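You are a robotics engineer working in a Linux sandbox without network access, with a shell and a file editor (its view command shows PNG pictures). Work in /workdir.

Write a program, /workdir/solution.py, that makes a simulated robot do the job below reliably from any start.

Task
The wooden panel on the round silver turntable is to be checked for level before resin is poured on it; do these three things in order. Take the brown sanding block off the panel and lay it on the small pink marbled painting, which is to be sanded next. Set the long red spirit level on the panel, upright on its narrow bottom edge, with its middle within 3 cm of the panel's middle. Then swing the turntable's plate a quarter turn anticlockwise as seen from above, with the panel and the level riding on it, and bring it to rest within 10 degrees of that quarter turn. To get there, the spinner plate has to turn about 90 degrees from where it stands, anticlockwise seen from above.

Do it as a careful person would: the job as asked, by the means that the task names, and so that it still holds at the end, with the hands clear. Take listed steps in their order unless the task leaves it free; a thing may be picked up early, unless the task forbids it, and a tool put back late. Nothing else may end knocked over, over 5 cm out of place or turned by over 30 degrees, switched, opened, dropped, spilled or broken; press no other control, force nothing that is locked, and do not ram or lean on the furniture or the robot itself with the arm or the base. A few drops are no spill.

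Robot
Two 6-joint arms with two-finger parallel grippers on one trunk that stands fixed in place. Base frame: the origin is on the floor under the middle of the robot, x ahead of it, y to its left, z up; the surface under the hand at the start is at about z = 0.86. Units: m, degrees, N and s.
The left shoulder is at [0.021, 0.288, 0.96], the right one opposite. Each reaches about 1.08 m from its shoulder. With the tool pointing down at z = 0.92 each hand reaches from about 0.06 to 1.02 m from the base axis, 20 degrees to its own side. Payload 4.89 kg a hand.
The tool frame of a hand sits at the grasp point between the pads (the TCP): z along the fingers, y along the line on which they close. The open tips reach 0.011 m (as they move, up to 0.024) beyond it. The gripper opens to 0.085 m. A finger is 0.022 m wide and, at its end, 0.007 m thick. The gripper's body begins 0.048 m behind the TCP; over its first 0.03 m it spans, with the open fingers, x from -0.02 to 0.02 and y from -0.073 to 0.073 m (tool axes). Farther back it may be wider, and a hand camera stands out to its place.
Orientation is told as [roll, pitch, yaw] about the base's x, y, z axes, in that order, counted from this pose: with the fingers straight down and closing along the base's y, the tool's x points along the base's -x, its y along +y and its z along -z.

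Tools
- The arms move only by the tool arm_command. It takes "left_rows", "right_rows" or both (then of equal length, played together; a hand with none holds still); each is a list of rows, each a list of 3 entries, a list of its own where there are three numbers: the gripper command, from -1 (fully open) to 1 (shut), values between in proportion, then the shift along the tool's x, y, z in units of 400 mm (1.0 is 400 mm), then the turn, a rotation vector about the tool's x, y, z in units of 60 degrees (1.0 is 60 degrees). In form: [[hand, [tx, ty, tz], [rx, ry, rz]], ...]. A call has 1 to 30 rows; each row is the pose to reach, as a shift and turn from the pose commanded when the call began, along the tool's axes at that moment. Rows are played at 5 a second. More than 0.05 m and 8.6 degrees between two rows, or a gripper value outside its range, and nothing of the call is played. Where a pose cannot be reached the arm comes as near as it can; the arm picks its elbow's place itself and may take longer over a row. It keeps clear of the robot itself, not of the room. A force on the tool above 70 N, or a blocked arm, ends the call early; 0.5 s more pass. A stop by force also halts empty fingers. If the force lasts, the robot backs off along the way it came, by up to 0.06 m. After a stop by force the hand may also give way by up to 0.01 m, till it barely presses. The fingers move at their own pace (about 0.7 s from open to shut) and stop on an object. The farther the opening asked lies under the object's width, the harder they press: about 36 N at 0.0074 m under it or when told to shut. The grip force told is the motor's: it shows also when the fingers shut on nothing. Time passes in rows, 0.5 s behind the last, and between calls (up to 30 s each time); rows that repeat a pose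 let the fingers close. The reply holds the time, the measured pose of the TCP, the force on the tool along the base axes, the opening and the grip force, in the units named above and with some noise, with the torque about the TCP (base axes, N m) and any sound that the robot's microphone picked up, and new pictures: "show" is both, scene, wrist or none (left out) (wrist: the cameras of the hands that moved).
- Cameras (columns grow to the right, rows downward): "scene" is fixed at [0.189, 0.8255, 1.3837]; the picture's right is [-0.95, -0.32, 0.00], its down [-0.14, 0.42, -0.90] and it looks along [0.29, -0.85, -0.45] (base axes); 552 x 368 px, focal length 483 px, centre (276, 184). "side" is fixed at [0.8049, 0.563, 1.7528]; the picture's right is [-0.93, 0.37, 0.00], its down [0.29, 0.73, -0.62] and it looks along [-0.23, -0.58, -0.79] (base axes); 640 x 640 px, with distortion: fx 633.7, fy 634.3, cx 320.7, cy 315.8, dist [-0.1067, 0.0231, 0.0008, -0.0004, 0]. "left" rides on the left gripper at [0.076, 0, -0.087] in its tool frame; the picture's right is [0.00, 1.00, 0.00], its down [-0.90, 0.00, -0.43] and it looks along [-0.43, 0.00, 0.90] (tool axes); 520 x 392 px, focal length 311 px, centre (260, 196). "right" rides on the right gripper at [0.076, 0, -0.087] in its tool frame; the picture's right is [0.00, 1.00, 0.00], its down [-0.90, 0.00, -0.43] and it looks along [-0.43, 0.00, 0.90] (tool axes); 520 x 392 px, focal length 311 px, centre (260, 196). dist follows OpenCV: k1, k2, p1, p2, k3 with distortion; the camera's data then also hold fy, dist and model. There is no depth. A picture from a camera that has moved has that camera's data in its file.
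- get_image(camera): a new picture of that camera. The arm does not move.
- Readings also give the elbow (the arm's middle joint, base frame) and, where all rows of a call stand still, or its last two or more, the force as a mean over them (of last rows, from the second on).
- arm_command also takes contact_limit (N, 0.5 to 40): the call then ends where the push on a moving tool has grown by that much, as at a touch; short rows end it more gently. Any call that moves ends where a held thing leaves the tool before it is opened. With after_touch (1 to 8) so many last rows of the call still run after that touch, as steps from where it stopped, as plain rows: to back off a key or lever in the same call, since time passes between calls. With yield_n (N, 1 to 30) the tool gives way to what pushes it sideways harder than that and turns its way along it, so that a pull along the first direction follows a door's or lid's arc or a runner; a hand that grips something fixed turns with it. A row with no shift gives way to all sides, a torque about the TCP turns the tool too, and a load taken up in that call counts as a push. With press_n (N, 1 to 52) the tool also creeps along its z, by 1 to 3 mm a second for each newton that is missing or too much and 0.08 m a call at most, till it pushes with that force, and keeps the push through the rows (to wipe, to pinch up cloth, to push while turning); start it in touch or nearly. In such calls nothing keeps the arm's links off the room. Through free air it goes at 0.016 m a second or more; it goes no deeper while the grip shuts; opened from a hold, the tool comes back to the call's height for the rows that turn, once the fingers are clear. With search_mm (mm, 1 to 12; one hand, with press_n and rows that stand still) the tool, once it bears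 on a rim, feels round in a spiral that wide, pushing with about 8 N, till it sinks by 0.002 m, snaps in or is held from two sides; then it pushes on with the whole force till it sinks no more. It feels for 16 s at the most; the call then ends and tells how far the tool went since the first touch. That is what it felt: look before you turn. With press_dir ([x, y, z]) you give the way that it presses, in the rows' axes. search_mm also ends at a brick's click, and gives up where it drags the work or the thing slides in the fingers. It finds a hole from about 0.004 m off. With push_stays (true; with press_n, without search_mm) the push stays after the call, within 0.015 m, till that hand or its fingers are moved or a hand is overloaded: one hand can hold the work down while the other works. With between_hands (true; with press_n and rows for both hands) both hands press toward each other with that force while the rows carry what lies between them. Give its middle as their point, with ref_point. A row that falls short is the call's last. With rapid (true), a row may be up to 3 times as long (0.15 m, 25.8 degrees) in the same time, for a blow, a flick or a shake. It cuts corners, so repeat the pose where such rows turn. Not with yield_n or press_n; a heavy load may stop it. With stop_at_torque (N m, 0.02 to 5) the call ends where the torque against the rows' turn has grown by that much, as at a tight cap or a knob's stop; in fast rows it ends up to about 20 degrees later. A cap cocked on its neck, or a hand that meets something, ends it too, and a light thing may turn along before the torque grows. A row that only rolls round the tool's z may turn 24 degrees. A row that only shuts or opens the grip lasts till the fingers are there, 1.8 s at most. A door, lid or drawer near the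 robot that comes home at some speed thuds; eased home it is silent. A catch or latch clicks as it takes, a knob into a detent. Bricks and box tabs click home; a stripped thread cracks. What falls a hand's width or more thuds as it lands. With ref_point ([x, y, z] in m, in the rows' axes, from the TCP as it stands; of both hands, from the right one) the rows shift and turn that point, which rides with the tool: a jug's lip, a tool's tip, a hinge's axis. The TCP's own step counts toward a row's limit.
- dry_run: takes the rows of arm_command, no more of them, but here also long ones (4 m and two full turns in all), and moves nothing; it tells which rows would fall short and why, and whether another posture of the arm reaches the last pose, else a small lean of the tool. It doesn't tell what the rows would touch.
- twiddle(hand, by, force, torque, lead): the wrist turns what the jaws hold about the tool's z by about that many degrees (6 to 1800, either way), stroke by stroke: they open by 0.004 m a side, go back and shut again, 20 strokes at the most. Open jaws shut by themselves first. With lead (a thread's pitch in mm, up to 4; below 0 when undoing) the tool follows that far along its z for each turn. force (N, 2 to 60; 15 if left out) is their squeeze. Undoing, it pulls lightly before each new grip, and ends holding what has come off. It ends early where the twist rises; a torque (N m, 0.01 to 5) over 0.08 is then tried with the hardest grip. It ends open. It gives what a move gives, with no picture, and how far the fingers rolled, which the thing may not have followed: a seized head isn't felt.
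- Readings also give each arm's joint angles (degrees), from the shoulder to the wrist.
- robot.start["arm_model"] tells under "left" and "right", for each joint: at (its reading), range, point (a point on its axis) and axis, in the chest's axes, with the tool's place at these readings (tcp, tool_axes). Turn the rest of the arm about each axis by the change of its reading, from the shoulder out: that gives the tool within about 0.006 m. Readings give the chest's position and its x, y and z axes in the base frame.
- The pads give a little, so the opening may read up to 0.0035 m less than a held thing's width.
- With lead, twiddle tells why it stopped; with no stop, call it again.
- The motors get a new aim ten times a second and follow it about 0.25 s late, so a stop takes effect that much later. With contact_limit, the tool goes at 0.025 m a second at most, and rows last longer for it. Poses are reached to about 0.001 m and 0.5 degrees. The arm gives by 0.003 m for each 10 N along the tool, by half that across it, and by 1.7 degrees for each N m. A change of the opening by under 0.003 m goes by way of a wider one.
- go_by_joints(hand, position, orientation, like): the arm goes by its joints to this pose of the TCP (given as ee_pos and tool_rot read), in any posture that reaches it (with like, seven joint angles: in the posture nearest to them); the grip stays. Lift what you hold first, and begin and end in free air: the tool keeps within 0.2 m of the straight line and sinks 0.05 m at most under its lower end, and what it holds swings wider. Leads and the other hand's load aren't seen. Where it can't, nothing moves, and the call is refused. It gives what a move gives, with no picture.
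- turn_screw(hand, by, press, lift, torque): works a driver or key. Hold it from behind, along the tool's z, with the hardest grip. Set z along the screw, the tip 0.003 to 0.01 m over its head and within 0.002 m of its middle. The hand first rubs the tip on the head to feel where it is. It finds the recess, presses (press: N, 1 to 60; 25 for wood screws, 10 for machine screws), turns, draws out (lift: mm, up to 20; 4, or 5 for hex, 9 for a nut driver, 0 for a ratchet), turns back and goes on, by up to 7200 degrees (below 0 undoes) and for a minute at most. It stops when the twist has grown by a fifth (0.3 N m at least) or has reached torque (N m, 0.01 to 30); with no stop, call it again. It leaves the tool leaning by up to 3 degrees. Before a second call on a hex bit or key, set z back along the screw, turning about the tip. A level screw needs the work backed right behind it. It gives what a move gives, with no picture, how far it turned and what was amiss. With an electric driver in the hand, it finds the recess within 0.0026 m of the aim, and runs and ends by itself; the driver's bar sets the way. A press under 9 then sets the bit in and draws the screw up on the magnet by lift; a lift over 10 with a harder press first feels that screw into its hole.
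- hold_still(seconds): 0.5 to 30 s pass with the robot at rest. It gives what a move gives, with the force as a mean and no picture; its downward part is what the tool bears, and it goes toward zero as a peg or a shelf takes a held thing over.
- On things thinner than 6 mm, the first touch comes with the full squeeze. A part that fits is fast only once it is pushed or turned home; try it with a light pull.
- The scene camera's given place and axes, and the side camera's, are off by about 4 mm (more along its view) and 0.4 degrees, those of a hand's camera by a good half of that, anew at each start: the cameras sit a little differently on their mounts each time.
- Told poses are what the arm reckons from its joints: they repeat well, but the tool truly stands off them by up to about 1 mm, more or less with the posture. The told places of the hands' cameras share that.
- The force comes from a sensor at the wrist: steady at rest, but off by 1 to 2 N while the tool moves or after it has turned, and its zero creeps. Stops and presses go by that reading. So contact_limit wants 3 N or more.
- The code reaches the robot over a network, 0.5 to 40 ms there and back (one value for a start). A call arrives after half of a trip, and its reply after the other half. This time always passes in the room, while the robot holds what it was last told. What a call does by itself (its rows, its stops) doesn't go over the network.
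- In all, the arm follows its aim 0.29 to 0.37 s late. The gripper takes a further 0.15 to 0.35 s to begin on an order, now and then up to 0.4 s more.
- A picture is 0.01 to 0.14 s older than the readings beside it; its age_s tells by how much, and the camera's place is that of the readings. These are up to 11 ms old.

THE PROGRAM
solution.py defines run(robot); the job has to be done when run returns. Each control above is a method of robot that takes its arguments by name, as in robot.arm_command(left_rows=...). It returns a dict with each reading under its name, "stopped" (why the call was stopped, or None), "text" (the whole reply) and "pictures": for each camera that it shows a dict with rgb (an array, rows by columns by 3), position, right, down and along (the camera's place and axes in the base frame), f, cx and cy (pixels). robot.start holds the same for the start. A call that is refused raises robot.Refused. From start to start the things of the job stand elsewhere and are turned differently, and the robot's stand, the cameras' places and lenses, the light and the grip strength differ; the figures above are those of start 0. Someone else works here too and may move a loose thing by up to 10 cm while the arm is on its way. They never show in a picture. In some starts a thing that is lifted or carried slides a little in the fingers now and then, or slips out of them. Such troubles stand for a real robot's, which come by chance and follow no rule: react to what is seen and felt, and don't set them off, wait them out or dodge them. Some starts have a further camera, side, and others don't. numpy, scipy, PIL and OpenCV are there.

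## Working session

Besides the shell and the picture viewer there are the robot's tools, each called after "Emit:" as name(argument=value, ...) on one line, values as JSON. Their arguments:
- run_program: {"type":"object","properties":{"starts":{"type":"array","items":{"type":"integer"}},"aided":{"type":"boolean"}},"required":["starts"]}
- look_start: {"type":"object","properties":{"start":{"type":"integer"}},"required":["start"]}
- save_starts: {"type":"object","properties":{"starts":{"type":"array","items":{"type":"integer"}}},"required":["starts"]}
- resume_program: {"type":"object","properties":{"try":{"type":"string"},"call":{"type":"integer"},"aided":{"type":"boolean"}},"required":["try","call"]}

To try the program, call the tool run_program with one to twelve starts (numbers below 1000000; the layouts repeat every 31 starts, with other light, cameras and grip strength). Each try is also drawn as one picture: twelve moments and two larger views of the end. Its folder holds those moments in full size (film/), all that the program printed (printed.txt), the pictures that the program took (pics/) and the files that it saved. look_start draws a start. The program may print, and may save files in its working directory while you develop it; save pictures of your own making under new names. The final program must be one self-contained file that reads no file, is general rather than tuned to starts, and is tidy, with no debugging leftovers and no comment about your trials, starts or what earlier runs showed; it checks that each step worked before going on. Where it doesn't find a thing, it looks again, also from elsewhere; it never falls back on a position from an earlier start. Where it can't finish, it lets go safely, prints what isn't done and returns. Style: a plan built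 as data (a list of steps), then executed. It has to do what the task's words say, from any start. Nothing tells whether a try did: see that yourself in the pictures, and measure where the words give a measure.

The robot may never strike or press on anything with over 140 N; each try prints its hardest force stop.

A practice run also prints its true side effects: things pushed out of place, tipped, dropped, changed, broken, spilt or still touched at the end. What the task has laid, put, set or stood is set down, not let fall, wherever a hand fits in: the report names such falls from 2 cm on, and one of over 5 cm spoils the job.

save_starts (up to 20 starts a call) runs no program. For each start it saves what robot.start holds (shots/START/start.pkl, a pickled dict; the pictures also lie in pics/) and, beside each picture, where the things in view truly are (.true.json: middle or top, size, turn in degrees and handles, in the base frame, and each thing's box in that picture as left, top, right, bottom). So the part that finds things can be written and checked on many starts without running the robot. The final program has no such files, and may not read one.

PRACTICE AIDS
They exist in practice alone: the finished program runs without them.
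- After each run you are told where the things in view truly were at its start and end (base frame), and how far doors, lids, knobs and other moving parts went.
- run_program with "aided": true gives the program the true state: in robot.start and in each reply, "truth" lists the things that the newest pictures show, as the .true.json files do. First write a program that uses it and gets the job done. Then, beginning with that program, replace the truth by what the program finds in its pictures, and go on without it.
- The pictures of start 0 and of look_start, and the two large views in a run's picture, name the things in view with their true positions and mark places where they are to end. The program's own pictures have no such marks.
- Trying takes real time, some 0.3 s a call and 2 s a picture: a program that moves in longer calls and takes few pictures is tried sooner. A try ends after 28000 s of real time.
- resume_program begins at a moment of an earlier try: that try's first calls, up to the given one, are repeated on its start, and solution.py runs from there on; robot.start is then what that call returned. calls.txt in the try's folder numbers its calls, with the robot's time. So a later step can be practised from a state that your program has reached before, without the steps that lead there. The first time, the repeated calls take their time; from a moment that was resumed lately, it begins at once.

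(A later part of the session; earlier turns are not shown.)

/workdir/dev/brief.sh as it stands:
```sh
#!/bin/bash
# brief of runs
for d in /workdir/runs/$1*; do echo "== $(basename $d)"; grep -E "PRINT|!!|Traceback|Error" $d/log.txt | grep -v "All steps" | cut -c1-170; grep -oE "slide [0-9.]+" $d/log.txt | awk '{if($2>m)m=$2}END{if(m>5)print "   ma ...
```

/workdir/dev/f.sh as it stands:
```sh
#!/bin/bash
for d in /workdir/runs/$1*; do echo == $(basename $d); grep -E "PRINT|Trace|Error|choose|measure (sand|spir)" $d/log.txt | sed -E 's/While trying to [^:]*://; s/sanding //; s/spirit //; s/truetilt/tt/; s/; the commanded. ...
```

Emit:
run_program(starts=[49,50,62,63,64,65,66,67,68,69,70,71], aided=true)

```text
start 49: the program ran to its end; ended at 172 s after 126 calls; force stops 0; side effects: none; picture: runs/010_start49/film.png
truly, at the start (base frame, m): sanding block middle [0.7, -0.24, 0.957], turned -90.0 degrees; small painting middle [0.786, 0.066, 0.869], turned 31.0 degrees; spirit level middle [0.542, 0.177, 0.886], turned -90.0 degrees; wood panel middle [0.7, -0.24, 0.933], turned -160.0 degrees; spinner plate middle [0.7, -0.24, 0.918], turned to 0.0 degrees (shut 0.0, open 360.0); bottle warmer dial middle [0.591, 0.288, 0.891], turned to 0.0 degrees (shut 0.0, open 90.0); bottle warmer middle [0.68, 0.35, 0.902], turned -90.0 degrees; paint spinner middle [0.7, -0.24, 0.885], turned -160.0 degrees; charm mould middle [0.505, 0.47, 0.869], turned -90.0 degrees; bottle warmer plug middle [0.938, 0.26, 1.03], turned -90.0 degrees; bottle warmer cord middle [0.876, 0.28, 0.894]; masking tape middle [0.56, -0.52, 0.872], turned -90.0 degrees
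truly, at the end (base frame, m): sanding block middle [0.786, 0.063, 0.893], turned -146.0 degrees; small painting middle [0.786, 0.066, 0.869], turned 31.0 degrees; spirit level middle [0.704, -0.236, 0.968], turned -70.0 degrees; wood panel middle [0.7, -0.24, 0.933], turned -70.0 degrees; spinner plate middle [0.7, -0.24, 0.918], turned to 90.4 degrees (shut 0.0, open 360.0); masking tape middle [0.56, -0.52, 0.872], turned -90.0 degrees; paint spinner middle [0.7, -0.24, 0.885], turned -160.0 degrees
truly, parts that move: spinner plate turns from 0 (shut) to 360 (open) degrees: 0 at the start, 0 to 90.4 on the way, 90.4 at the end; bottle warmer dial turns from 0 (shut) to 90 (open) degrees: 0 at the start, 0 to 0 on the way, 0 at the end

start 50: the program ran to its end; ended at 169 s after 125 calls; force stops 0; side effects: none; picture: runs/010_start50/film.png
truly, at the start (base frame, m): sanding block middle [0.65, -0.19, 0.957], turned -90.0 degrees; small painting middle [0.739, 0.083, 0.869], turned 88.0 degrees; spirit level middle [0.501, 0.184, 0.886], turned -90.0 degrees; wood panel middle [0.65, -0.19, 0.933], turned -160.0 degrees; spinner plate middle [0.65, -0.19, 0.918], turned to 0.0 degrees (shut 0.0, open 360.0); paint spinner middle [0.65, -0.19, 0.885], turned -160.0 degrees; bottle warmer dial middle [0.541, 0.338, 0.891], turned to 0.0 degrees (shut 0.0, open 90.0); bottle warmer middle [0.63, 0.4, 0.902], turned -90.0 degrees; masking tape middle [0.51, -0.47, 0.872], turned -90.0 degrees; bottle warmer plug middle [0.888, 0.31, 1.03], turned -90.0 degrees; charm mould middle [0.455, 0.52, 0.869], turned -90.0 degrees
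truly, at the end (base frame, m): sanding block middle [0.738, 0.083, 0.893], turned -143.0 degrees; small painting middle [0.739, 0.083, 0.869], turned 88.0 degrees; spirit level middle [0.651, -0.187, 0.968], turned -72.0 degrees; wood panel middle [0.65, -0.19, 0.933], turned -72.0 degrees; spinner plate middle [0.65, -0.19, 0.918], turned to 88.4 degrees (shut 0.0, open 360.0); masking tape middle [0.51, -0.47, 0.872], turned -90.0 degrees; paint spinner middle [0.65, -0.19, 0.885], turned -160.0 degrees
truly, parts that move: spinner plate turns from 0 (shut) to 360 (open) degrees: 0 at the start, -0.5 to 88.4 on the way, 88.4 at the end; bottle warmer dial turns from 0 (shut) to 90 (open) degrees: 0 at the start, 0 to 0 on the way, 0 at the end

start 62: the program ran to its end; ended at 176 s after 122 calls; force stops 0; side effects: none; picture: runs/010_start62/film.png
truly, at the start (base frame, m): sanding block middle [0.7, -0.24, 0.957], turned -90.0 degrees; small painting middle [0.673, 0.072, 0.869], turned -15.0 degrees; spirit level middle [0.479, 0.169, 0.886], turned -90.0 degrees; wood panel middle [0.7, -0.24, 0.933], turned -160.0 degrees; spinner plate middle [0.7, -0.24, 0.918], turned to 0.0 degrees (shut 0.0, open 360.0); bottle warmer dial middle [0.591, 0.288, 0.891], turned to 0.0 degrees (shut 0.0, open 90.0); paint spinner middle [0.7, -0.24, 0.885], turned -160.0 degrees; masking tape middle [0.56, -0.52, 0.872], turned -90.0 degrees; bottle warmer middle [0.68, 0.35, 0.902], turned -90.0 degrees
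truly, at the end (base frame, m): sanding block middle [0.671, 0.074, 0.893], turned -141.0 degrees; small painting middle [0.673, 0.072, 0.869], turned -15.0 degrees; spirit level middle [0.697, -0.239, 0.968], turned -71.0 degrees; wood panel middle [0.7, -0.24, 0.933], turned -71.0 degrees; spinner plate middle [0.7, -0.24, 0.918], turned to 88.6 degrees (shut 0.0, open 360.0); masking tape middle [0.56, -0.52, 0.872], turned -90.0 degrees; paint spinner middle [0.7, -0.24, 0.885], turned -160.0 degrees
truly, parts that move: spinner plate turns from 0 (shut) to 360 (open) degrees: 0 at the start, -0.1 to 89 on the way, 88.6 at the end; bottle warmer dial turns from 0 (shut) to 90 (open) degrees: 0 at the start, 0 to 0 on the way, 0 at the end; ultraviolet lamp key slides from 0 (shut) to 3 (open) mm: -0 at the start, -0 to -0 on the way, -0 at the end

start 63: the program ran to its end; ended at 181 s after 135 calls; force stops 0; side effects: none; picture: runs/010_start63/film.png
truly, at the start (base frame, m): sanding block middle [0.6, -0.14, 0.957], turned -90.0 degrees; small painting middle [0.697, 0.188, 0.869], turned -76.0 degrees; spirit level middle [0.462, 0.307, 0.886], turned -90.0 degrees; wood panel middle [0.6, -0.14, 0.933], turned -160.0 degrees; spinner plate middle [0.6, -0.14, 0.918], turned to 0.0 degrees (shut 0.0, open 360.0); bottle warmer dial middle [0.491, 0.388, 0.891], turned to 0.0 degrees (shut 0.0, open 90.0); bottle warmer middle [0.58, 0.45, 0.902], turned -90.0 degrees; paint spinner middle [0.6, -0.14, 0.885], turned -160.0 degrees; bottle warmer plug middle [0.838, 0.36, 1.03], turned -90.0 degrees; bottle warmer cord middle [0.776, 0.38, 0.894]; masking tape middle [0.46, -0.42, 0.872], turned -90.0 degrees; charm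 mould middle [0.405, 0.57, 0.869], turned -90.0 degrees
truly, at the end (base frame, m): sanding block middle [0.697, 0.187, 0.893], turned -137.0 degrees; small painting middle [0.697, 0.188, 0.869], turned -76.0 degrees; spirit level middle [0.601, -0.137, 0.968], turned -70.0 degrees; wood panel middle [0.6, -0.14, 0.933], turned -69.0 degrees; spinner plate middle [0.6, -0.14, 0.918], turned to 90.7 degrees (shut 0.0, open 360.0); masking tape middle [0.46, -0.42, 0.872], turned -90.0 degrees; paint spinner middle [0.6, -0.14, 0.885], turned -160.0 degrees
truly, parts that move: spinner plate turns from 0 (shut) to 360 (open) degrees: 0 at the start, -0.1 to 90.7 on the way, 90.7 at the end; bottle warmer dial turns from 0 (shut) to 90 (open) degrees: 0 at the start, 0 to 0 on the way, 0 at the end

start 64: the program ran to its end; ended at 168 s after 125 calls; force stops 0; side effects: none; picture: runs/010_start64/film.png
truly, at the start (base frame, m): sanding block middle [0.6, -0.14, 0.957], turned -90.0 degrees; small painting middle [0.666, 0.179, 0.869], turned -85.0 degrees; spirit level middle [0.421, 0.052, 0.886], turned -90.0 degrees; wood panel middle [0.6, -0.14, 0.933], turned -160.0 degrees; spinner plate middle [0.6, -0.14, 0.918], turned to 0.0 degrees (shut 0.0, open 360.0); paint spinner middle [0.6, -0.14, 0.885], turned -160.0 degrees; bottle warmer dial middle [0.491, 0.388, 0.891], turned to 0.0 degrees (shut 0.0, open 90.0); bottle warmer plug middle [0.838, 0.36, 1.03], turned -90.0 degrees; bottle warmer middle [0.58, 0.45, 0.902], turned -90.0 degrees; masking tape middle [0.46, -0.42, 0.872], turned -90.0 degrees; bottle warmer cord middle [0.776, 0.38, 0.894]
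truly, at the end (base frame, m): sanding block middle [0.665, 0.177, 0.893], turned -135.0 degrees; small painting middle [0.666, 0.179, 0.869], turned -85.0 degrees; spirit level middle [0.602, -0.138, 0.968], turned -70.0 degrees; wood panel middle [0.6, -0.14, 0.933], turned -70.0 degrees; spinner plate middle [0.6, -0.14, 0.918], turned to 89.9 degrees (shut 0.0, open 360.0); masking tape middle [0.46, -0.42, 0.872], turned -90.0 degrees; paint spinner middle [0.6, -0.14, 0.885], turned -160.0 degrees
truly, parts that move: spinner plate turns from 0 (shut) to 360 (open) degrees: 0 at the start, -0.1 to 89.9 on the way, 89.9 at the end; bottle warmer dial turns from 0 (shut) to 90 (open) degrees: 0 at the start, 0 to 0 on the way, 0 at the end

start 65: the program ran to its end; ended at 292 s after 221 calls; force stops 0; side effects: none; picture: runs/010_start65/film.png
truly, at the start (base frame, m): sanding block middle [0.7, -0.24, 0.957], turned -90.0 degrees; small painting middle [0.794, 0.131, 0.869], turned -178.0 degrees; spirit level middle [0.518, 0.115, 0.886], turned -90.0 degrees; wood panel middle [0.7, -0.24, 0.933], turned -160.0 degrees; spinner plate middle [0.7, -0.24, 0.918], turned to 0.0 degrees (shut 0.0, open 360.0); bottle warmer dial middle [0.591, 0.288, 0.891], turned to 0.0 degrees (shut 0.0, open 90.0); bottle warmer middle [0.68, 0.35, 0.902], turned -90.0 degrees; paint spinner middle [0.7, -0.24, 0.885], turned -160.0 degrees; charm mould middle [0.505, 0.47, 0.869], turned -90.0 degrees; masking tape middle [0.56, -0.52, 0.872], turned -90.0 degrees; bottle warmer plug middle [0.938, 0.26, 1.03], turned -90.0 degrees; bottle warmer cord middle [0.876, 0.28, 0.894]
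truly, at the end (base frame, m): sanding block middle [0.791, 0.132, 0.893], turned -143.0 degrees; small painting middle [0.794, 0.131, 0.869], turned -178.0 degrees; spirit level middle [0.699, -0.237, 0.968], turned -72.0 degrees; wood panel middle [0.7, -0.24, 0.933], turned -72.0 degrees; spinner plate middle [0.7, -0.24, 0.918], turned to 88.0 degrees (shut 0.0, open 360.0); masking tape middle [0.56, -0.52, 0.872], turned -90.0 degrees; paint spinner middle [0.7, -0.24, 0.885], turned -160.0 degrees
truly, parts that move: spinner plate turns from 0 (shut) to 360 (open) degrees: 0 at the start, -0.5 to 88.1 on the way, 88 at the end; bottle warmer dial turns from 0 (shut) to 90 (open) degrees: 0 at the start, 0 to 0 on the way, 0 at the end

start 66: the program ran to its end; ended at 197 s after 146 calls; force stops 0; side effects: none; picture: runs/010_start66/film.png
truly, at the start (base frame, m): sanding block middle [0.65, -0.19, 0.957], turned -90.0 degrees; small painting middle [0.684, 0.098, 0.869], turned -119.0 degrees; spirit level middle [0.458, 0.094, 0.886], turned -90.0 degrees; wood panel middle [0.65, -0.19, 0.933], turned -160.0 degrees; spinner plate middle [0.65, -0.19, 0.918], turned to 0.0 degrees (shut 0.0, open 360.0); bottle warmer dial middle [0.541, 0.338, 0.891], turned to 0.0 degrees (shut 0.0, open 90.0); paint spinner middle [0.65, -0.19, 0.885], turned -160.0 degrees; bottle warmer middle [0.63, 0.4, 0.902], turned -90.0 degrees; bottle warmer plug middle [0.888, 0.31, 1.03], turned -90.0 degrees; masking tape middle [0.51, -0.47, 0.872], turned -90.0 degrees; bottle warmer cord middle [0.826, 0.33, 0.894]; charm mould middle [0.455, 0.52, 0.869], turned -90.0 degrees
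truly, at the end (base frame, m): sanding block middle [0.682, 0.097, 0.893], turned -140.0 degrees; small painting middle [0.684, 0.098, 0.869], turned -119.0 degrees; spirit level middle [0.651, -0.188, 0.968], turned -70.0 degrees; wood panel middle [0.65, -0.19, 0.933], turned -70.0 degrees; spinner plate middle [0.65, -0.19, 0.918], turned to 89.6 degrees (shut 0.0, open 360.0); masking tape middle [0.51, -0.47, 0.872], turned -90.0 degrees; paint spinner middle [0.65, -0.19, 0.885], turned -160.0 degrees
truly, parts that move: spinner plate turns from 0 (shut) to 360 (open) degrees: 0 at the start, -0.2 to 89.6 on the way, 89.6 at the end; bottle warmer dial turns from 0 (shut) to 90 (open) degrees: 0 at the start, 0 to 0 on the way, 0 at the end

start 67: the program ran to its end; ended at 181 s after 132 calls; force stops 0; side effects: none; picture: runs/010_start67/film.png
truly, at the start (base frame, m): sanding block middle [0.65, -0.19, 0.957], turned -90.0 degrees; small painting middle [0.655, 0.175, 0.869], turned 83.0 degrees; spirit level middle [0.441, 0.244, 0.886], turned -90.0 degrees; wood panel middle [0.65, -0.19, 0.933], turned -160.0 degrees; spinner plate middle [0.65, -0.19, 0.918], turned to 0.0 degrees (shut 0.0, open 360.0); bottle warmer dial middle [0.541, 0.338, 0.891], turned to 0.0 degrees (shut 0.0, open 90.0); bottle warmer middle [0.63, 0.4, 0.902], turned -90.0 degrees; bottle warmer plug middle [0.888, 0.31, 1.03], turned -90.0 degrees; bottle warmer cord middle [0.826, 0.33, 0.894]; paint spinner middle [0.65, -0.19, 0.885], turned -160.0 degrees; charm mould middle [0.455, 0.52, 0.869], turned -90.0 degrees; masking tape middle [0.51, -0.47, 0.872], turned -90.0 degrees; ultraviolet lamp key middle [0.6, 0.66, 0.958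], slid to -0.0 (shut 0.0, open 0.003)
truly, at the end (base frame, m): sanding block middle [0.654, 0.175, 0.893], turned -135.0 degrees; small painting middle [0.655, 0.175, 0.869], turned 83.0 degrees; spirit level middle [0.65, -0.186, 0.968], turned -70.0 degrees; wood panel middle [0.65, -0.19, 0.933], turned -70.0 degrees; spinner plate middle [0.65, -0.19, 0.918], turned to 90.0 degrees (shut 0.0, open 360.0); masking tape middle [0.51, -0.47, 0.872], turned -90.0 degrees; paint spinner middle [0.65, -0.19, 0.885], turned -160.0 degrees
truly, parts that move: spinner plate turns from 0 (shut) to 360 (open) degrees: 0 at the start, -0.8 to 90 on the way, 90 at the end; bottle warmer dial turns from 0 (shut) to 90 (open) degrees: 0 at the start, 0 to 0 on the way, 0 at the end; ultraviolet lamp key slides from 0 (shut) to 3 (open) mm: -0 at the start, -0 to -0 on the way, -0 at the end

start 68: the program ran to its end; ended at 185 s after 138 calls; force stops 0; side effects: none; picture: runs/010_start68/film.png
truly, at the start (base frame, m): sanding block middle [0.6, -0.14, 0.957], turned -90.0 degrees; small painting middle [0.673, 0.157, 0.869], turned 140.0 degrees; spirit level middle [0.376, 0.037, 0.886], turned -90.0 degrees; wood panel middle [0.6, -0.14, 0.933], turned -160.0 degrees; spinner plate middle [0.6, -0.14, 0.918], turned to 0.0 degrees (shut 0.0, open 360.0); bottle warmer plug middle [0.838, 0.36, 1.03], turned -90.0 degrees; paint spinner middle [0.6, -0.14, 0.885], turned -160.0 degrees; bottle warmer cord middle [0.776, 0.38, 0.894]; bottle warmer dial middle [0.491, 0.388, 0.891], turned to 0.0 degrees (shut 0.0, open 90.0); bottle warmer middle [0.58, 0.45, 0.902], turned -90.0 degrees; masking tape middle [0.46, -0.42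, 0.872], turned -90.0 degrees
truly, at the end (base frame, m): sanding block middle [0.671, 0.159, 0.893], turned -136.0 degrees; small painting middle [0.673, 0.157, 0.869], turned 140.0 degrees; spirit level middle [0.598, -0.138, 0.968], turned -72.0 degrees; wood panel middle [0.6, -0.14, 0.933], turned -71.0 degrees; spinner plate middle [0.6, -0.14, 0.918], turned to 88.7 degrees (shut 0.0, open 360.0); masking tape middle [0.46, -0.42, 0.872], turned -90.0 degrees; paint spinner middle [0.6, -0.14, 0.885], turned -160.0 degrees
truly, parts that move: spinner plate turns from 0 (shut) to 360 (open) degrees: 0 at the start, -0.1 to 88.7 on the way, 88.7 at the end; bottle warmer dial turns from 0 (shut) to 90 (open) degrees: 0 at the start, 0 to 0 on the way, 0 at the end

start 69: the program ran to its end; ended at 245 s after 189 calls; force stops 0; side effects: none; picture: runs/010_start69/film.png
truly, at the start (base frame, m): sanding block middle [0.65, -0.24, 0.957], turned -90.0 degrees; small painting middle [0.745, 0.047, 0.869], turned -13.0 degrees; spirit level middle [0.467, -0.032, 0.886], turned -90.0 degrees; wood panel middle [0.65, -0.24, 0.933], turned -160.0 degrees; spinner plate middle [0.65, -0.24, 0.918], turned to 0.0 degrees (shut 0.0, open 360.0); bottle warmer dial middle [0.541, 0.288, 0.891], turned to 0.0 degrees (shut 0.0, open 90.0); paint spinner middle [0.65, -0.24, 0.885], turned -160.0 degrees; bottle warmer middle [0.63, 0.35, 0.902], turned -90.0 degrees; masking tape middle [0.51, -0.52, 0.872], turned -90.0 degrees; bottle warmer cord middle [0.826, 0.28, 0.894]
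truly, at the end (base frame, m): sanding block middle [0.743, 0.047, 0.893], turned -146.0 degrees; small painting middle [0.745, 0.047, 0.869], turned -13.0 degrees; spirit level middle [0.649, -0.237, 0.968], turned -71.0 degrees; wood panel middle [0.65, -0.24, 0.933], turned -71.0 degrees; spinner plate middle [0.65, -0.24, 0.918], turned to 88.6 degrees (shut 0.0, open 360.0); masking tape middle [0.51, -0.52, 0.872], turned -90.0 degrees; paint spinner middle [0.65, -0.24, 0.885], turned -160.0 degrees
truly, parts that move: spinner plate turns from 0 (shut) to 360 (open) degrees: 0 at the start, -0.1 to 88.6 on the way, 88.6 at the end; bottle warmer dial turns from 0 (shut) to 90 (open) degrees: 0 at the start, 0 to 0 on the way, 0 at the end

start 70: the program ran to its end; ended at 180 s after 139 calls; force stops 0; side effects: none; picture: runs/010_start70/film.png
truly, at the start (base frame, m): sanding block middle [0.6, -0.14, 0.957], turned -90.0 degrees; small painting middle [0.691, 0.2, 0.869], turned 121.0 degrees; spirit level middle [0.384, 0.13, 0.886], turned -90.0 degrees; wood panel middle [0.6, -0.14, 0.933], turned -160.0 degrees; spinner plate middle [0.6, -0.14, 0.918], turned to 0.0 degrees (shut 0.0, open 360.0); bottle warmer plug middle [0.838, 0.36, 1.03], turned -90.0 degrees; bottle warmer cord middle [0.776, 0.38, 0.894]; bottle warmer middle [0.58, 0.45, 0.902], turned -90.0 degrees; bottle warmer dial middle [0.491, 0.388, 0.891], turned to 0.0 degrees (shut 0.0, open 90.0); paint spinner middle [0.6, -0.14, 0.885], turned -160.0 degrees; masking tape middle [0.46, -0.42, 0.872], turned -90.0 degrees; ultraviolet lamp plug middle [0.838, 0.68, 1.03], turned -90.0 degrees; charm mould middle [0.405, 0.57, 0.869],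 turned -90.0 degrees; ultraviolet lamp key middle [0.55, 0.71, 0.958], slid to -0.0 (shut 0.0, open 0.003)
truly, at the end (base frame, m): sanding block middle [0.691, 0.2, 0.893], turned -135.0 degrees; small painting middle [0.691, 0.2, 0.869], turned 121.0 degrees; spirit level middle [0.602, -0.138, 0.968], turned -73.0 degrees; wood panel middle [0.6, -0.14, 0.933], turned -73.0 degrees; spinner plate middle [0.6, -0.14, 0.918], turned to 86.8 degrees (shut 0.0, open 360.0); masking tape middle [0.46, -0.42, 0.872], turned -90.0 degrees; paint spinner middle [0.6, -0.14, 0.885], turned -160.0 degrees
truly, parts that move: spinner plate turns from 0 (shut) to 360 (open) degrees: 0 at the start, -0.1 to 86.8 on the way, 86.8 at the end; bottle warmer dial turns from 0 (shut) to 90 (open) degrees: 0 at the start, 0 to 0 on the way, 0 at the end; ultraviolet lamp key slides from 0 (shut) to 3 (open) mm: -0 at the start, -0 to -0 on the way, -0 at the end

start 71: the program ran to its end; ended at 198 s after 144 calls; force stops 0; side effects: none; picture: runs/010_start71/film.png
truly, at the start (base frame, m): sanding block middle [0.65, -0.19, 0.957], turned -90.0 degrees; small painting middle [0.616, 0.096, 0.869], turned 1.0 degrees; spirit level middle [0.434, 0.227, 0.886], turned -90.0 degrees; wood panel middle [0.65, -0.19, 0.933], turned -160.0 degrees; spinner plate middle [0.65, -0.19, 0.918], turned to 0.0 degrees (shut 0.0, open 360.0); bottle warmer dial middle [0.541, 0.338, 0.891], turned to 0.0 degrees (shut 0.0, open 90.0); paint spinner middle [0.65, -0.19, 0.885], turned -160.0 degrees; masking tape middle [0.51, -0.47, 0.872], turned -90.0 degrees; bottle warmer middle [0.63, 0.4, 0.902], turned -90.0 degrees; bottle warmer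 plug middle [0.888, 0.31, 1.03], turned -90.0 degrees; bottle warmer cord middle [0.826, 0.33, 0.894]
truly, at the end (base frame, m): sanding block middle [0.615, 0.096, 0.893], turned -137.0 degrees; small painting middle [0.616, 0.096, 0.869], turned 1.0 degrees; spirit level middle [0.649, -0.187, 0.968], turned -70.0 degrees; wood panel middle [0.65, -0.19, 0.933], turned -70.0 degrees; spinner plate middle [0.65, -0.19, 0.918], turned to 89.7 degrees (shut 0.0, open 360.0); masking tape middle [0.51, -0.47, 0.872], turned -90.0 degrees; paint spinner middle [0.65, -0.19, 0.885], turned -160.0 degrees
truly, parts that move: spinner plate turns from 0 (shut) to 360 (open) degrees: 0 at the start, -0.2 to 89.7 on the way, 89.7 at the end; bottle warmer dial turns from 0 (shut) to 90 (open) degrees: 0 at the start, 0 to 0 on the way, 0 at the end
```

```bash
cd /workdir && cp -r src bak/src_010; bash dev/brief.sh 010; for r in 65 69; do grep -E "measure (sand|spir|paint)|PRINT" runs/010_start$r/log.txt | cut -c1-140 | sed -E 's/While trying to [^:]*://' | head -14; echo; done
```

```text
== 010_start49
== 010_start50
== 010_start62
== 010_start63
== 010_start64
== 010_start65
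 28   31.4 PRINT While trying to lay the sanding block on the painting: the fingers met something on their way round the sanding block.
 61   76.1 !! watch Trouble('the sanding block is not in the fingers')
 61   76.1 !! lower Trouble('the sanding block is not in the fingers')
 61   76.1 PRINT While trying to lay the sanding block on the painting: the sanding block is not in the fingers.
 62   77.0 !! watch Trouble('the sanding block is not in the fingers')
134  163.3 !! watch Trouble('the spirit level is not in the fingers')
134  163.3 PRINT While trying to stand the spirit level on the panel: the spirit level is not in the fingers.
135  164.1 !! watch Trouble('the spirit level is not in the fingers')
   max slide 10.3
== 010_start66
 26   30.2 PRINT While trying to lay the sanding block on the painting: the fingers met something on their way round the sanding block.
== 010_start67
 58   66.0  measure spirit level [19] None score 0.00 
== 010_start68
 58   63.8  measure spirit level [19] None score 0.00 
== 010_start69
 35   44.1 !! watch Trouble('the sanding block is not in the fingers')
 35   44.1 !! lower Trouble('the sanding block is not in the fingers')
 35   44.1 PRINT While trying to lay the sanding block on the painting: the sanding block is not in the fingers.
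 36   44.9 !! watch Trouble('the sanding block is not in the fingers')
 65   81.6 PRINT While trying to lay the sanding block on the painting: stopped in row 7 (right hand): the held thing left the tool; the commanded pose is now the measure
 66   82.5 !! watch Trouble('the sanding block is not in the fingers')
   max slide 10.1
== 010_start70
 58   62.2  measure spirit level [19] None score 0.00 
== 010_start71
 26   29.7 PRINT While trying to lay the sanding block on the painting: the fingers met something on their way round the sanding block.
 16   15.2  measure painting [4, 5] [0.7922, 0.131, 0.8683] y2.4 t0.0 score 0.93 ERR [-2, 0, -1] y0.4 truetilt 0
 21   21.0  measure sanding block [6, 7] [0.7004, -0.2438, 0.9522] y89.6 t0.0 score 0.83 ERR [0, -4, -5] y-0.4 truetilt 0
 28   31.4 PRINT  the fingers met something on their way round the sanding block.
 40   45.8  measure painting [9, 10] [0.7919, 0.1307, 0.8686] y2.4 t0.0 score 0.92 ERR [-2, 0, 0] y0.4 truetilt 0
 45   51.8  measure sanding block [11, 12] [0.664, -0.2579, 0.9543] y89.7 t0.0 score 0.85 ERR [1, -4, -3] y-0.3 truetilt 0
 61   76.1 PRINT  the sanding block is not in the fingers.
 74   95.5  measure painting [18, 19] [0.7918, 0.1307, 0.8687] y2.5 t0.0 score 0.87 ERR [-2, 0, 0] y0.5 truetilt 0
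 82   99.6  measure sanding block [20, 21] [0.7789, 0.1603, 0.8881] y33.1 t0.0 score 0.90 ERR [1, 1, -5] y0.1 truetilt 0
113  132.7  measure sanding block [29, 30] [0.7921, 0.1324, 0.8883] y37.0 t0.0 score 0.91 ERR [1, 0, -5] y0.0 truetilt 0
113  132.7  measure painting [29, 30] [0.7916, 0.1306, 0.869] y2.4 t0.0 score 0.91 ERR [-2, 0, 0] y0.4 truetilt 0
123  144.6  measure spirit level [33, 34] [0.5171, 0.1164, 0.8837] y90.1 t0.0 score 0.96 ERR [-1, 1, -2] y0.1 truetilt 0
134  163.3 PRINT  the spirit level is not in the fingers.
146  178.6  measure sanding block [38, 39] [0.7927, 0.1329, 0.8877] y37.1 t0.0 score 0.93 ERR [2, 1, -5] y0.1 truetilt 0
146  178.6  measure painting [38, 39] [0.792, 0.1309, 0.8686] y2.4 t0.0 score 0.91 ERR [-2, 0, 0] y0.4 truetilt 0

 14   15.2  measure painting [4, 5] [0.7433, 0.0478, 0.8685] y77.1 t0.0 score 0.89 ERR [-2, 1, -1] y0.1 truetilt 0
 19   20.9  measure sanding block [6, 7] [0.649, -0.2405, 0.9536] y89.3 t0.0 score 0.88 ERR [-1, 0, -3] y-0.7 truetilt 0
 35   44.1 PRINT  the sanding block is not in the fingers.
 47   62.0  measure painting [13, 14] [0.7436, 0.0482, 0.8679] y77.1 t0.0 score 0.89 ERR [-1, 1, -1] y0.1 truetilt 0
 54   66.1  measure sanding block [15, 16] [0.7446, 0.0497, 0.8882] y34.1 t0.0 score 0.90 ERR [2, 2, -5] y0.1 truetilt 0
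 65   81.6 PRINT  stopped in row 7 (right hand): the held thing left the tool; the com
 76   96.6  measure painting [20, 21] [0.7437, 0.0482, 0.8681] y77.1 t0.0 score 0.90 ERR [-1, 1, -1] y0.1 truetilt 0
 84  100.8  measure sanding block [22, 23] [0.7448, 0.05, 0.887] y34.0 t0.0 score 0.89 ERR [2, 3, -6] y0.0 truetilt 0
114  133.8  measure sanding block [31, 32] [0.7441, 0.0494, 0.8882] y34.3 t0.0 score 0.89 ERR [1, 2, -5] y0.3 truetilt 0
114  133.8  measure painting [31, 32] [0.7433, 0.0483, 0.8682] y77.1 t0.0 score 0.90 ERR [-2, 1, -1] y0.1 truetilt 0
124  144.8  measure spirit level [35, 36] [0.4669, -0.0304, 0.8836] y90.0 t0.0 score 0.96 ERR [0, 2, -2] y0.0 truetilt 0
155  190.6  measure spirit level [46, 47] [0.6506, -0.2388, 0.9662] y20.3 t0.0 score 0.85 ERR [-2, 0, -2] y0.3 truetilt 0
162  198.9  measure sanding block [48, 49] [0.7447, 0.0498, 0.8878] y34.4 t0.0 score 0.89 ERR [2, 3, -5] y0.4 truetilt 0
162  198.9  measure painting [48, 49] [0.7434, 0.0483, 0.8683] y77.1 t0.0 score 0.89 ERR [-2, 1, -1] y0.1 truetilt 0
```

```bash
cd /workdir && awk '($1>=58 && $1<=64) || ($1>=131 && $1<=137)' runs/010_start65/log.txt | grep -v dry | cut -c1-175; echo; awk '($1>=33 && $1<=38)' runs/010_start69/log.txt | grep -v dry | cut -c1-175; grep -A14 "met something" runs/010_start{66,71}/log.txt | grep "measure sand" | cut -c1-150;  grep -E "measure sand" runs/010_start{66,71}/log.txt | cut -c6-130
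```

```text
 59   71.8    mv r 23 [0.7912, 0.1293, 0.9994] [0.0, -17.6, 37.3] F [-4.1, -0.7, -1.0] w 0.0621 41.5 []
 60   71.8 watch [17] slide 7.6 pitch 0.0 ERR [-1, -1, -1] y0.1 truetilt 0
 61   76.1    mv r 17 [0.7905, 0.1293, 0.9312] [0.7, -17.6, 36.8] F [-3.1, -3.6, 14.0] w 0.04 3.9 [('stopped in row 17 (right hand)', 'the force on the tool changed by as much
 61   76.1 !! watch Trouble('the sanding block is not in the fingers')
 61   76.1 !! lower Trouble('the sanding block is not in the fingers')
 61   76.1 PRINT While trying to lay the sanding block on the painting: the sanding block is not in the fingers.
 62   77.0    mv r 1 [0.7903, 0.1289, 0.932] [0.2, -17.4, 36.9] F [-0.3, 0.1, 7.3] w 0.0 31.8 []
 62   77.0 !! watch Trouble('the sanding block is not in the fingers')
 63   80.6    mv r 2 [0.7901, 0.1287, 0.9329] [0.2, -17.2, 36.9] F [-0.5, 1.0, 0.1] w 0.08 0.0 []
 64   82.6    mv r 7 [0.7741, 0.1169, 0.9952] [0.2, -17.3, 36.9] F [0.1, 1.1, 0.0] w 0.08 0.1 []
131  159.3  confirm spirit level [36] score 0.99 shift [-0.1, 1.6, -0.8] vial 0.83 ERR [-1, -3, -1] y0.0 truetilt 0
132  161.0    mv r 2 [0.517, 0.1103, 0.8903] [0.2, 0.1, 90.4] F [1.1, -0.6, 1.4] w 0.0221 41.6 []
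134  163.3    mv r 8 [0.5172, 0.1102, 1.0019] [0.2, 0.1, 90.4] F [0.0, -0.8, 0.0] w 0.0 30.5 []
134  163.3 !! watch Trouble('the spirit level is not in the fingers')
134  163.3 PRINT While trying to stand the spirit level on the panel: the spirit level is not in the fingers.
135  164.1    mv r 1 [0.5172, 0.1102, 1.0017] [0.2, 0.1, 90.4] F [0.2, -1.1, 0.2] w 0.0 30.6 [('stopped in row 1 (right hand)', 'the held thing left the tool; the commanded po
135  164.1 !! watch Trouble('the spirit level is not in the fingers')
136  165.7    mv r 2 [0.5172, 0.1102, 1.0017] [0.2, 0.1, 90.4] F [0.1, -0.8, 0.4] w 0.04 0.1 []
137  167.8    mv r 7 [0.517, 0.1102, 1.0715] [0.2, 0.1, 90.4] F [0.3, -0.9, -0.5] w 0.04 0.1 []

 33   40.0    mv r 18 [0.7432, 0.0469, 0.9992] [0.4, -4.9, 34.7] F [-0.1, -0.9, -0.4] w 0.0619 42.3 []
 34   40.0 watch [12] slide 7.4 pitch 0.0 ERR [0, 1, -1] y-0.4 truetilt 1
 35   44.1    mv r 17 [0.7418, 0.047, 0.9322] [0.0, -5.2, 34.2] F [0.4, 1.4, 4.4] w 0.0 32.2 [('stopped in row 17 (right hand)', 'the held thing left the tool; the commanded p
 35   44.1 !! watch Trouble('the sanding block is not in the fingers')
 35   44.1 !! lower Trouble('the sanding block is not in the fingers')
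 35   44.1 PRINT While trying to lay the sanding block on the painting: the sanding block is not in the fingers.
 36   44.9    mv r 1 [0.7419, 0.0464, 0.9321] [0.1, -5.2, 34.2] F [0.7, 0.2, 3.2] w 0.0 32.4 []
 36   44.9 !! watch Trouble('the sanding block is not in the fingers')
 37   47.8    mv r 2 [0.7417, 0.0463, 0.9318] [0.0, -5.1, 34.2] F [0.0, 0.6, -0.3] w 0.0802 0.1 []
 38   49.9    mv r 7 [0.7367, 0.0429, 1.0008] [0.0, -5.1, 34.2] F [-0.1, 0.2, 0.0] w 0.0802 0.1 []
runs/010_start66/log.txt- 41   50.0  measure sanding block [11, 12] [0.6813, -0.1877, 0.9543] y89.6 t0.0 score 0.80 ERR [0, -1, -3] y-0.4 truetilt 0
runs/010_start71/log.txt- 41   49.2  measure sanding block [11, 12] [0.6077, -0.1988, 0.9559] y90.0 t0.0 score 0.84 ERR [-1, -3, -1] y-0.0 truetilt 0
010_start66/log.txt: 19   19.2  measure sanding block [6, 7] [0.6513, -0.1899, 0.9514] y89.8 t0.0 score 0.79 ERR [1, 0, -6] y
010_start66/log.txt: 41   50.0  measure sanding block [11, 12] [0.6813, -0.1877, 0.9543] y89.6 t0.0 score 0.80 ERR [0, -1, -3
010_start66/log.txt: 71   85.5  measure sanding block [20, 21] [0.6853, 0.1005, 0.8871] y40.1 t0.0 score 0.86 ERR [3, 4, -6] 
010_start66/log.txt:119  149.5  measure sanding block [37, 38] [0.6847, 0.1, 0.8881] y40.0 t0.0 score 0.87 ERR [3, 3, -5] y-0
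010_start71/log.txt: 19   19.4  measure sanding block [6, 7] [0.6488, -0.1916, 0.9559] y90.1 t0.0 score 0.90 ERR [-1, -2, -1]
010_start71/log.txt: 41   49.2  measure sanding block [11, 12] [0.6077, -0.1988, 0.9559] y90.0 t0.0 score 0.84 ERR [-1, -3, -
010_start71/log.txt: 70   84.3  measure sanding block [20, 21] [0.6162, 0.0971, 0.8909] y43.2 t0.0 score 0.90 ERR [1, 1, -2] 
010_start71/log.txt:117  150.9  measure sanding block [37, 38] [0.616, 0.0971, 0.8905] y43.1 t0.0 score 0.94 ERR [1, 1, -3] y
```

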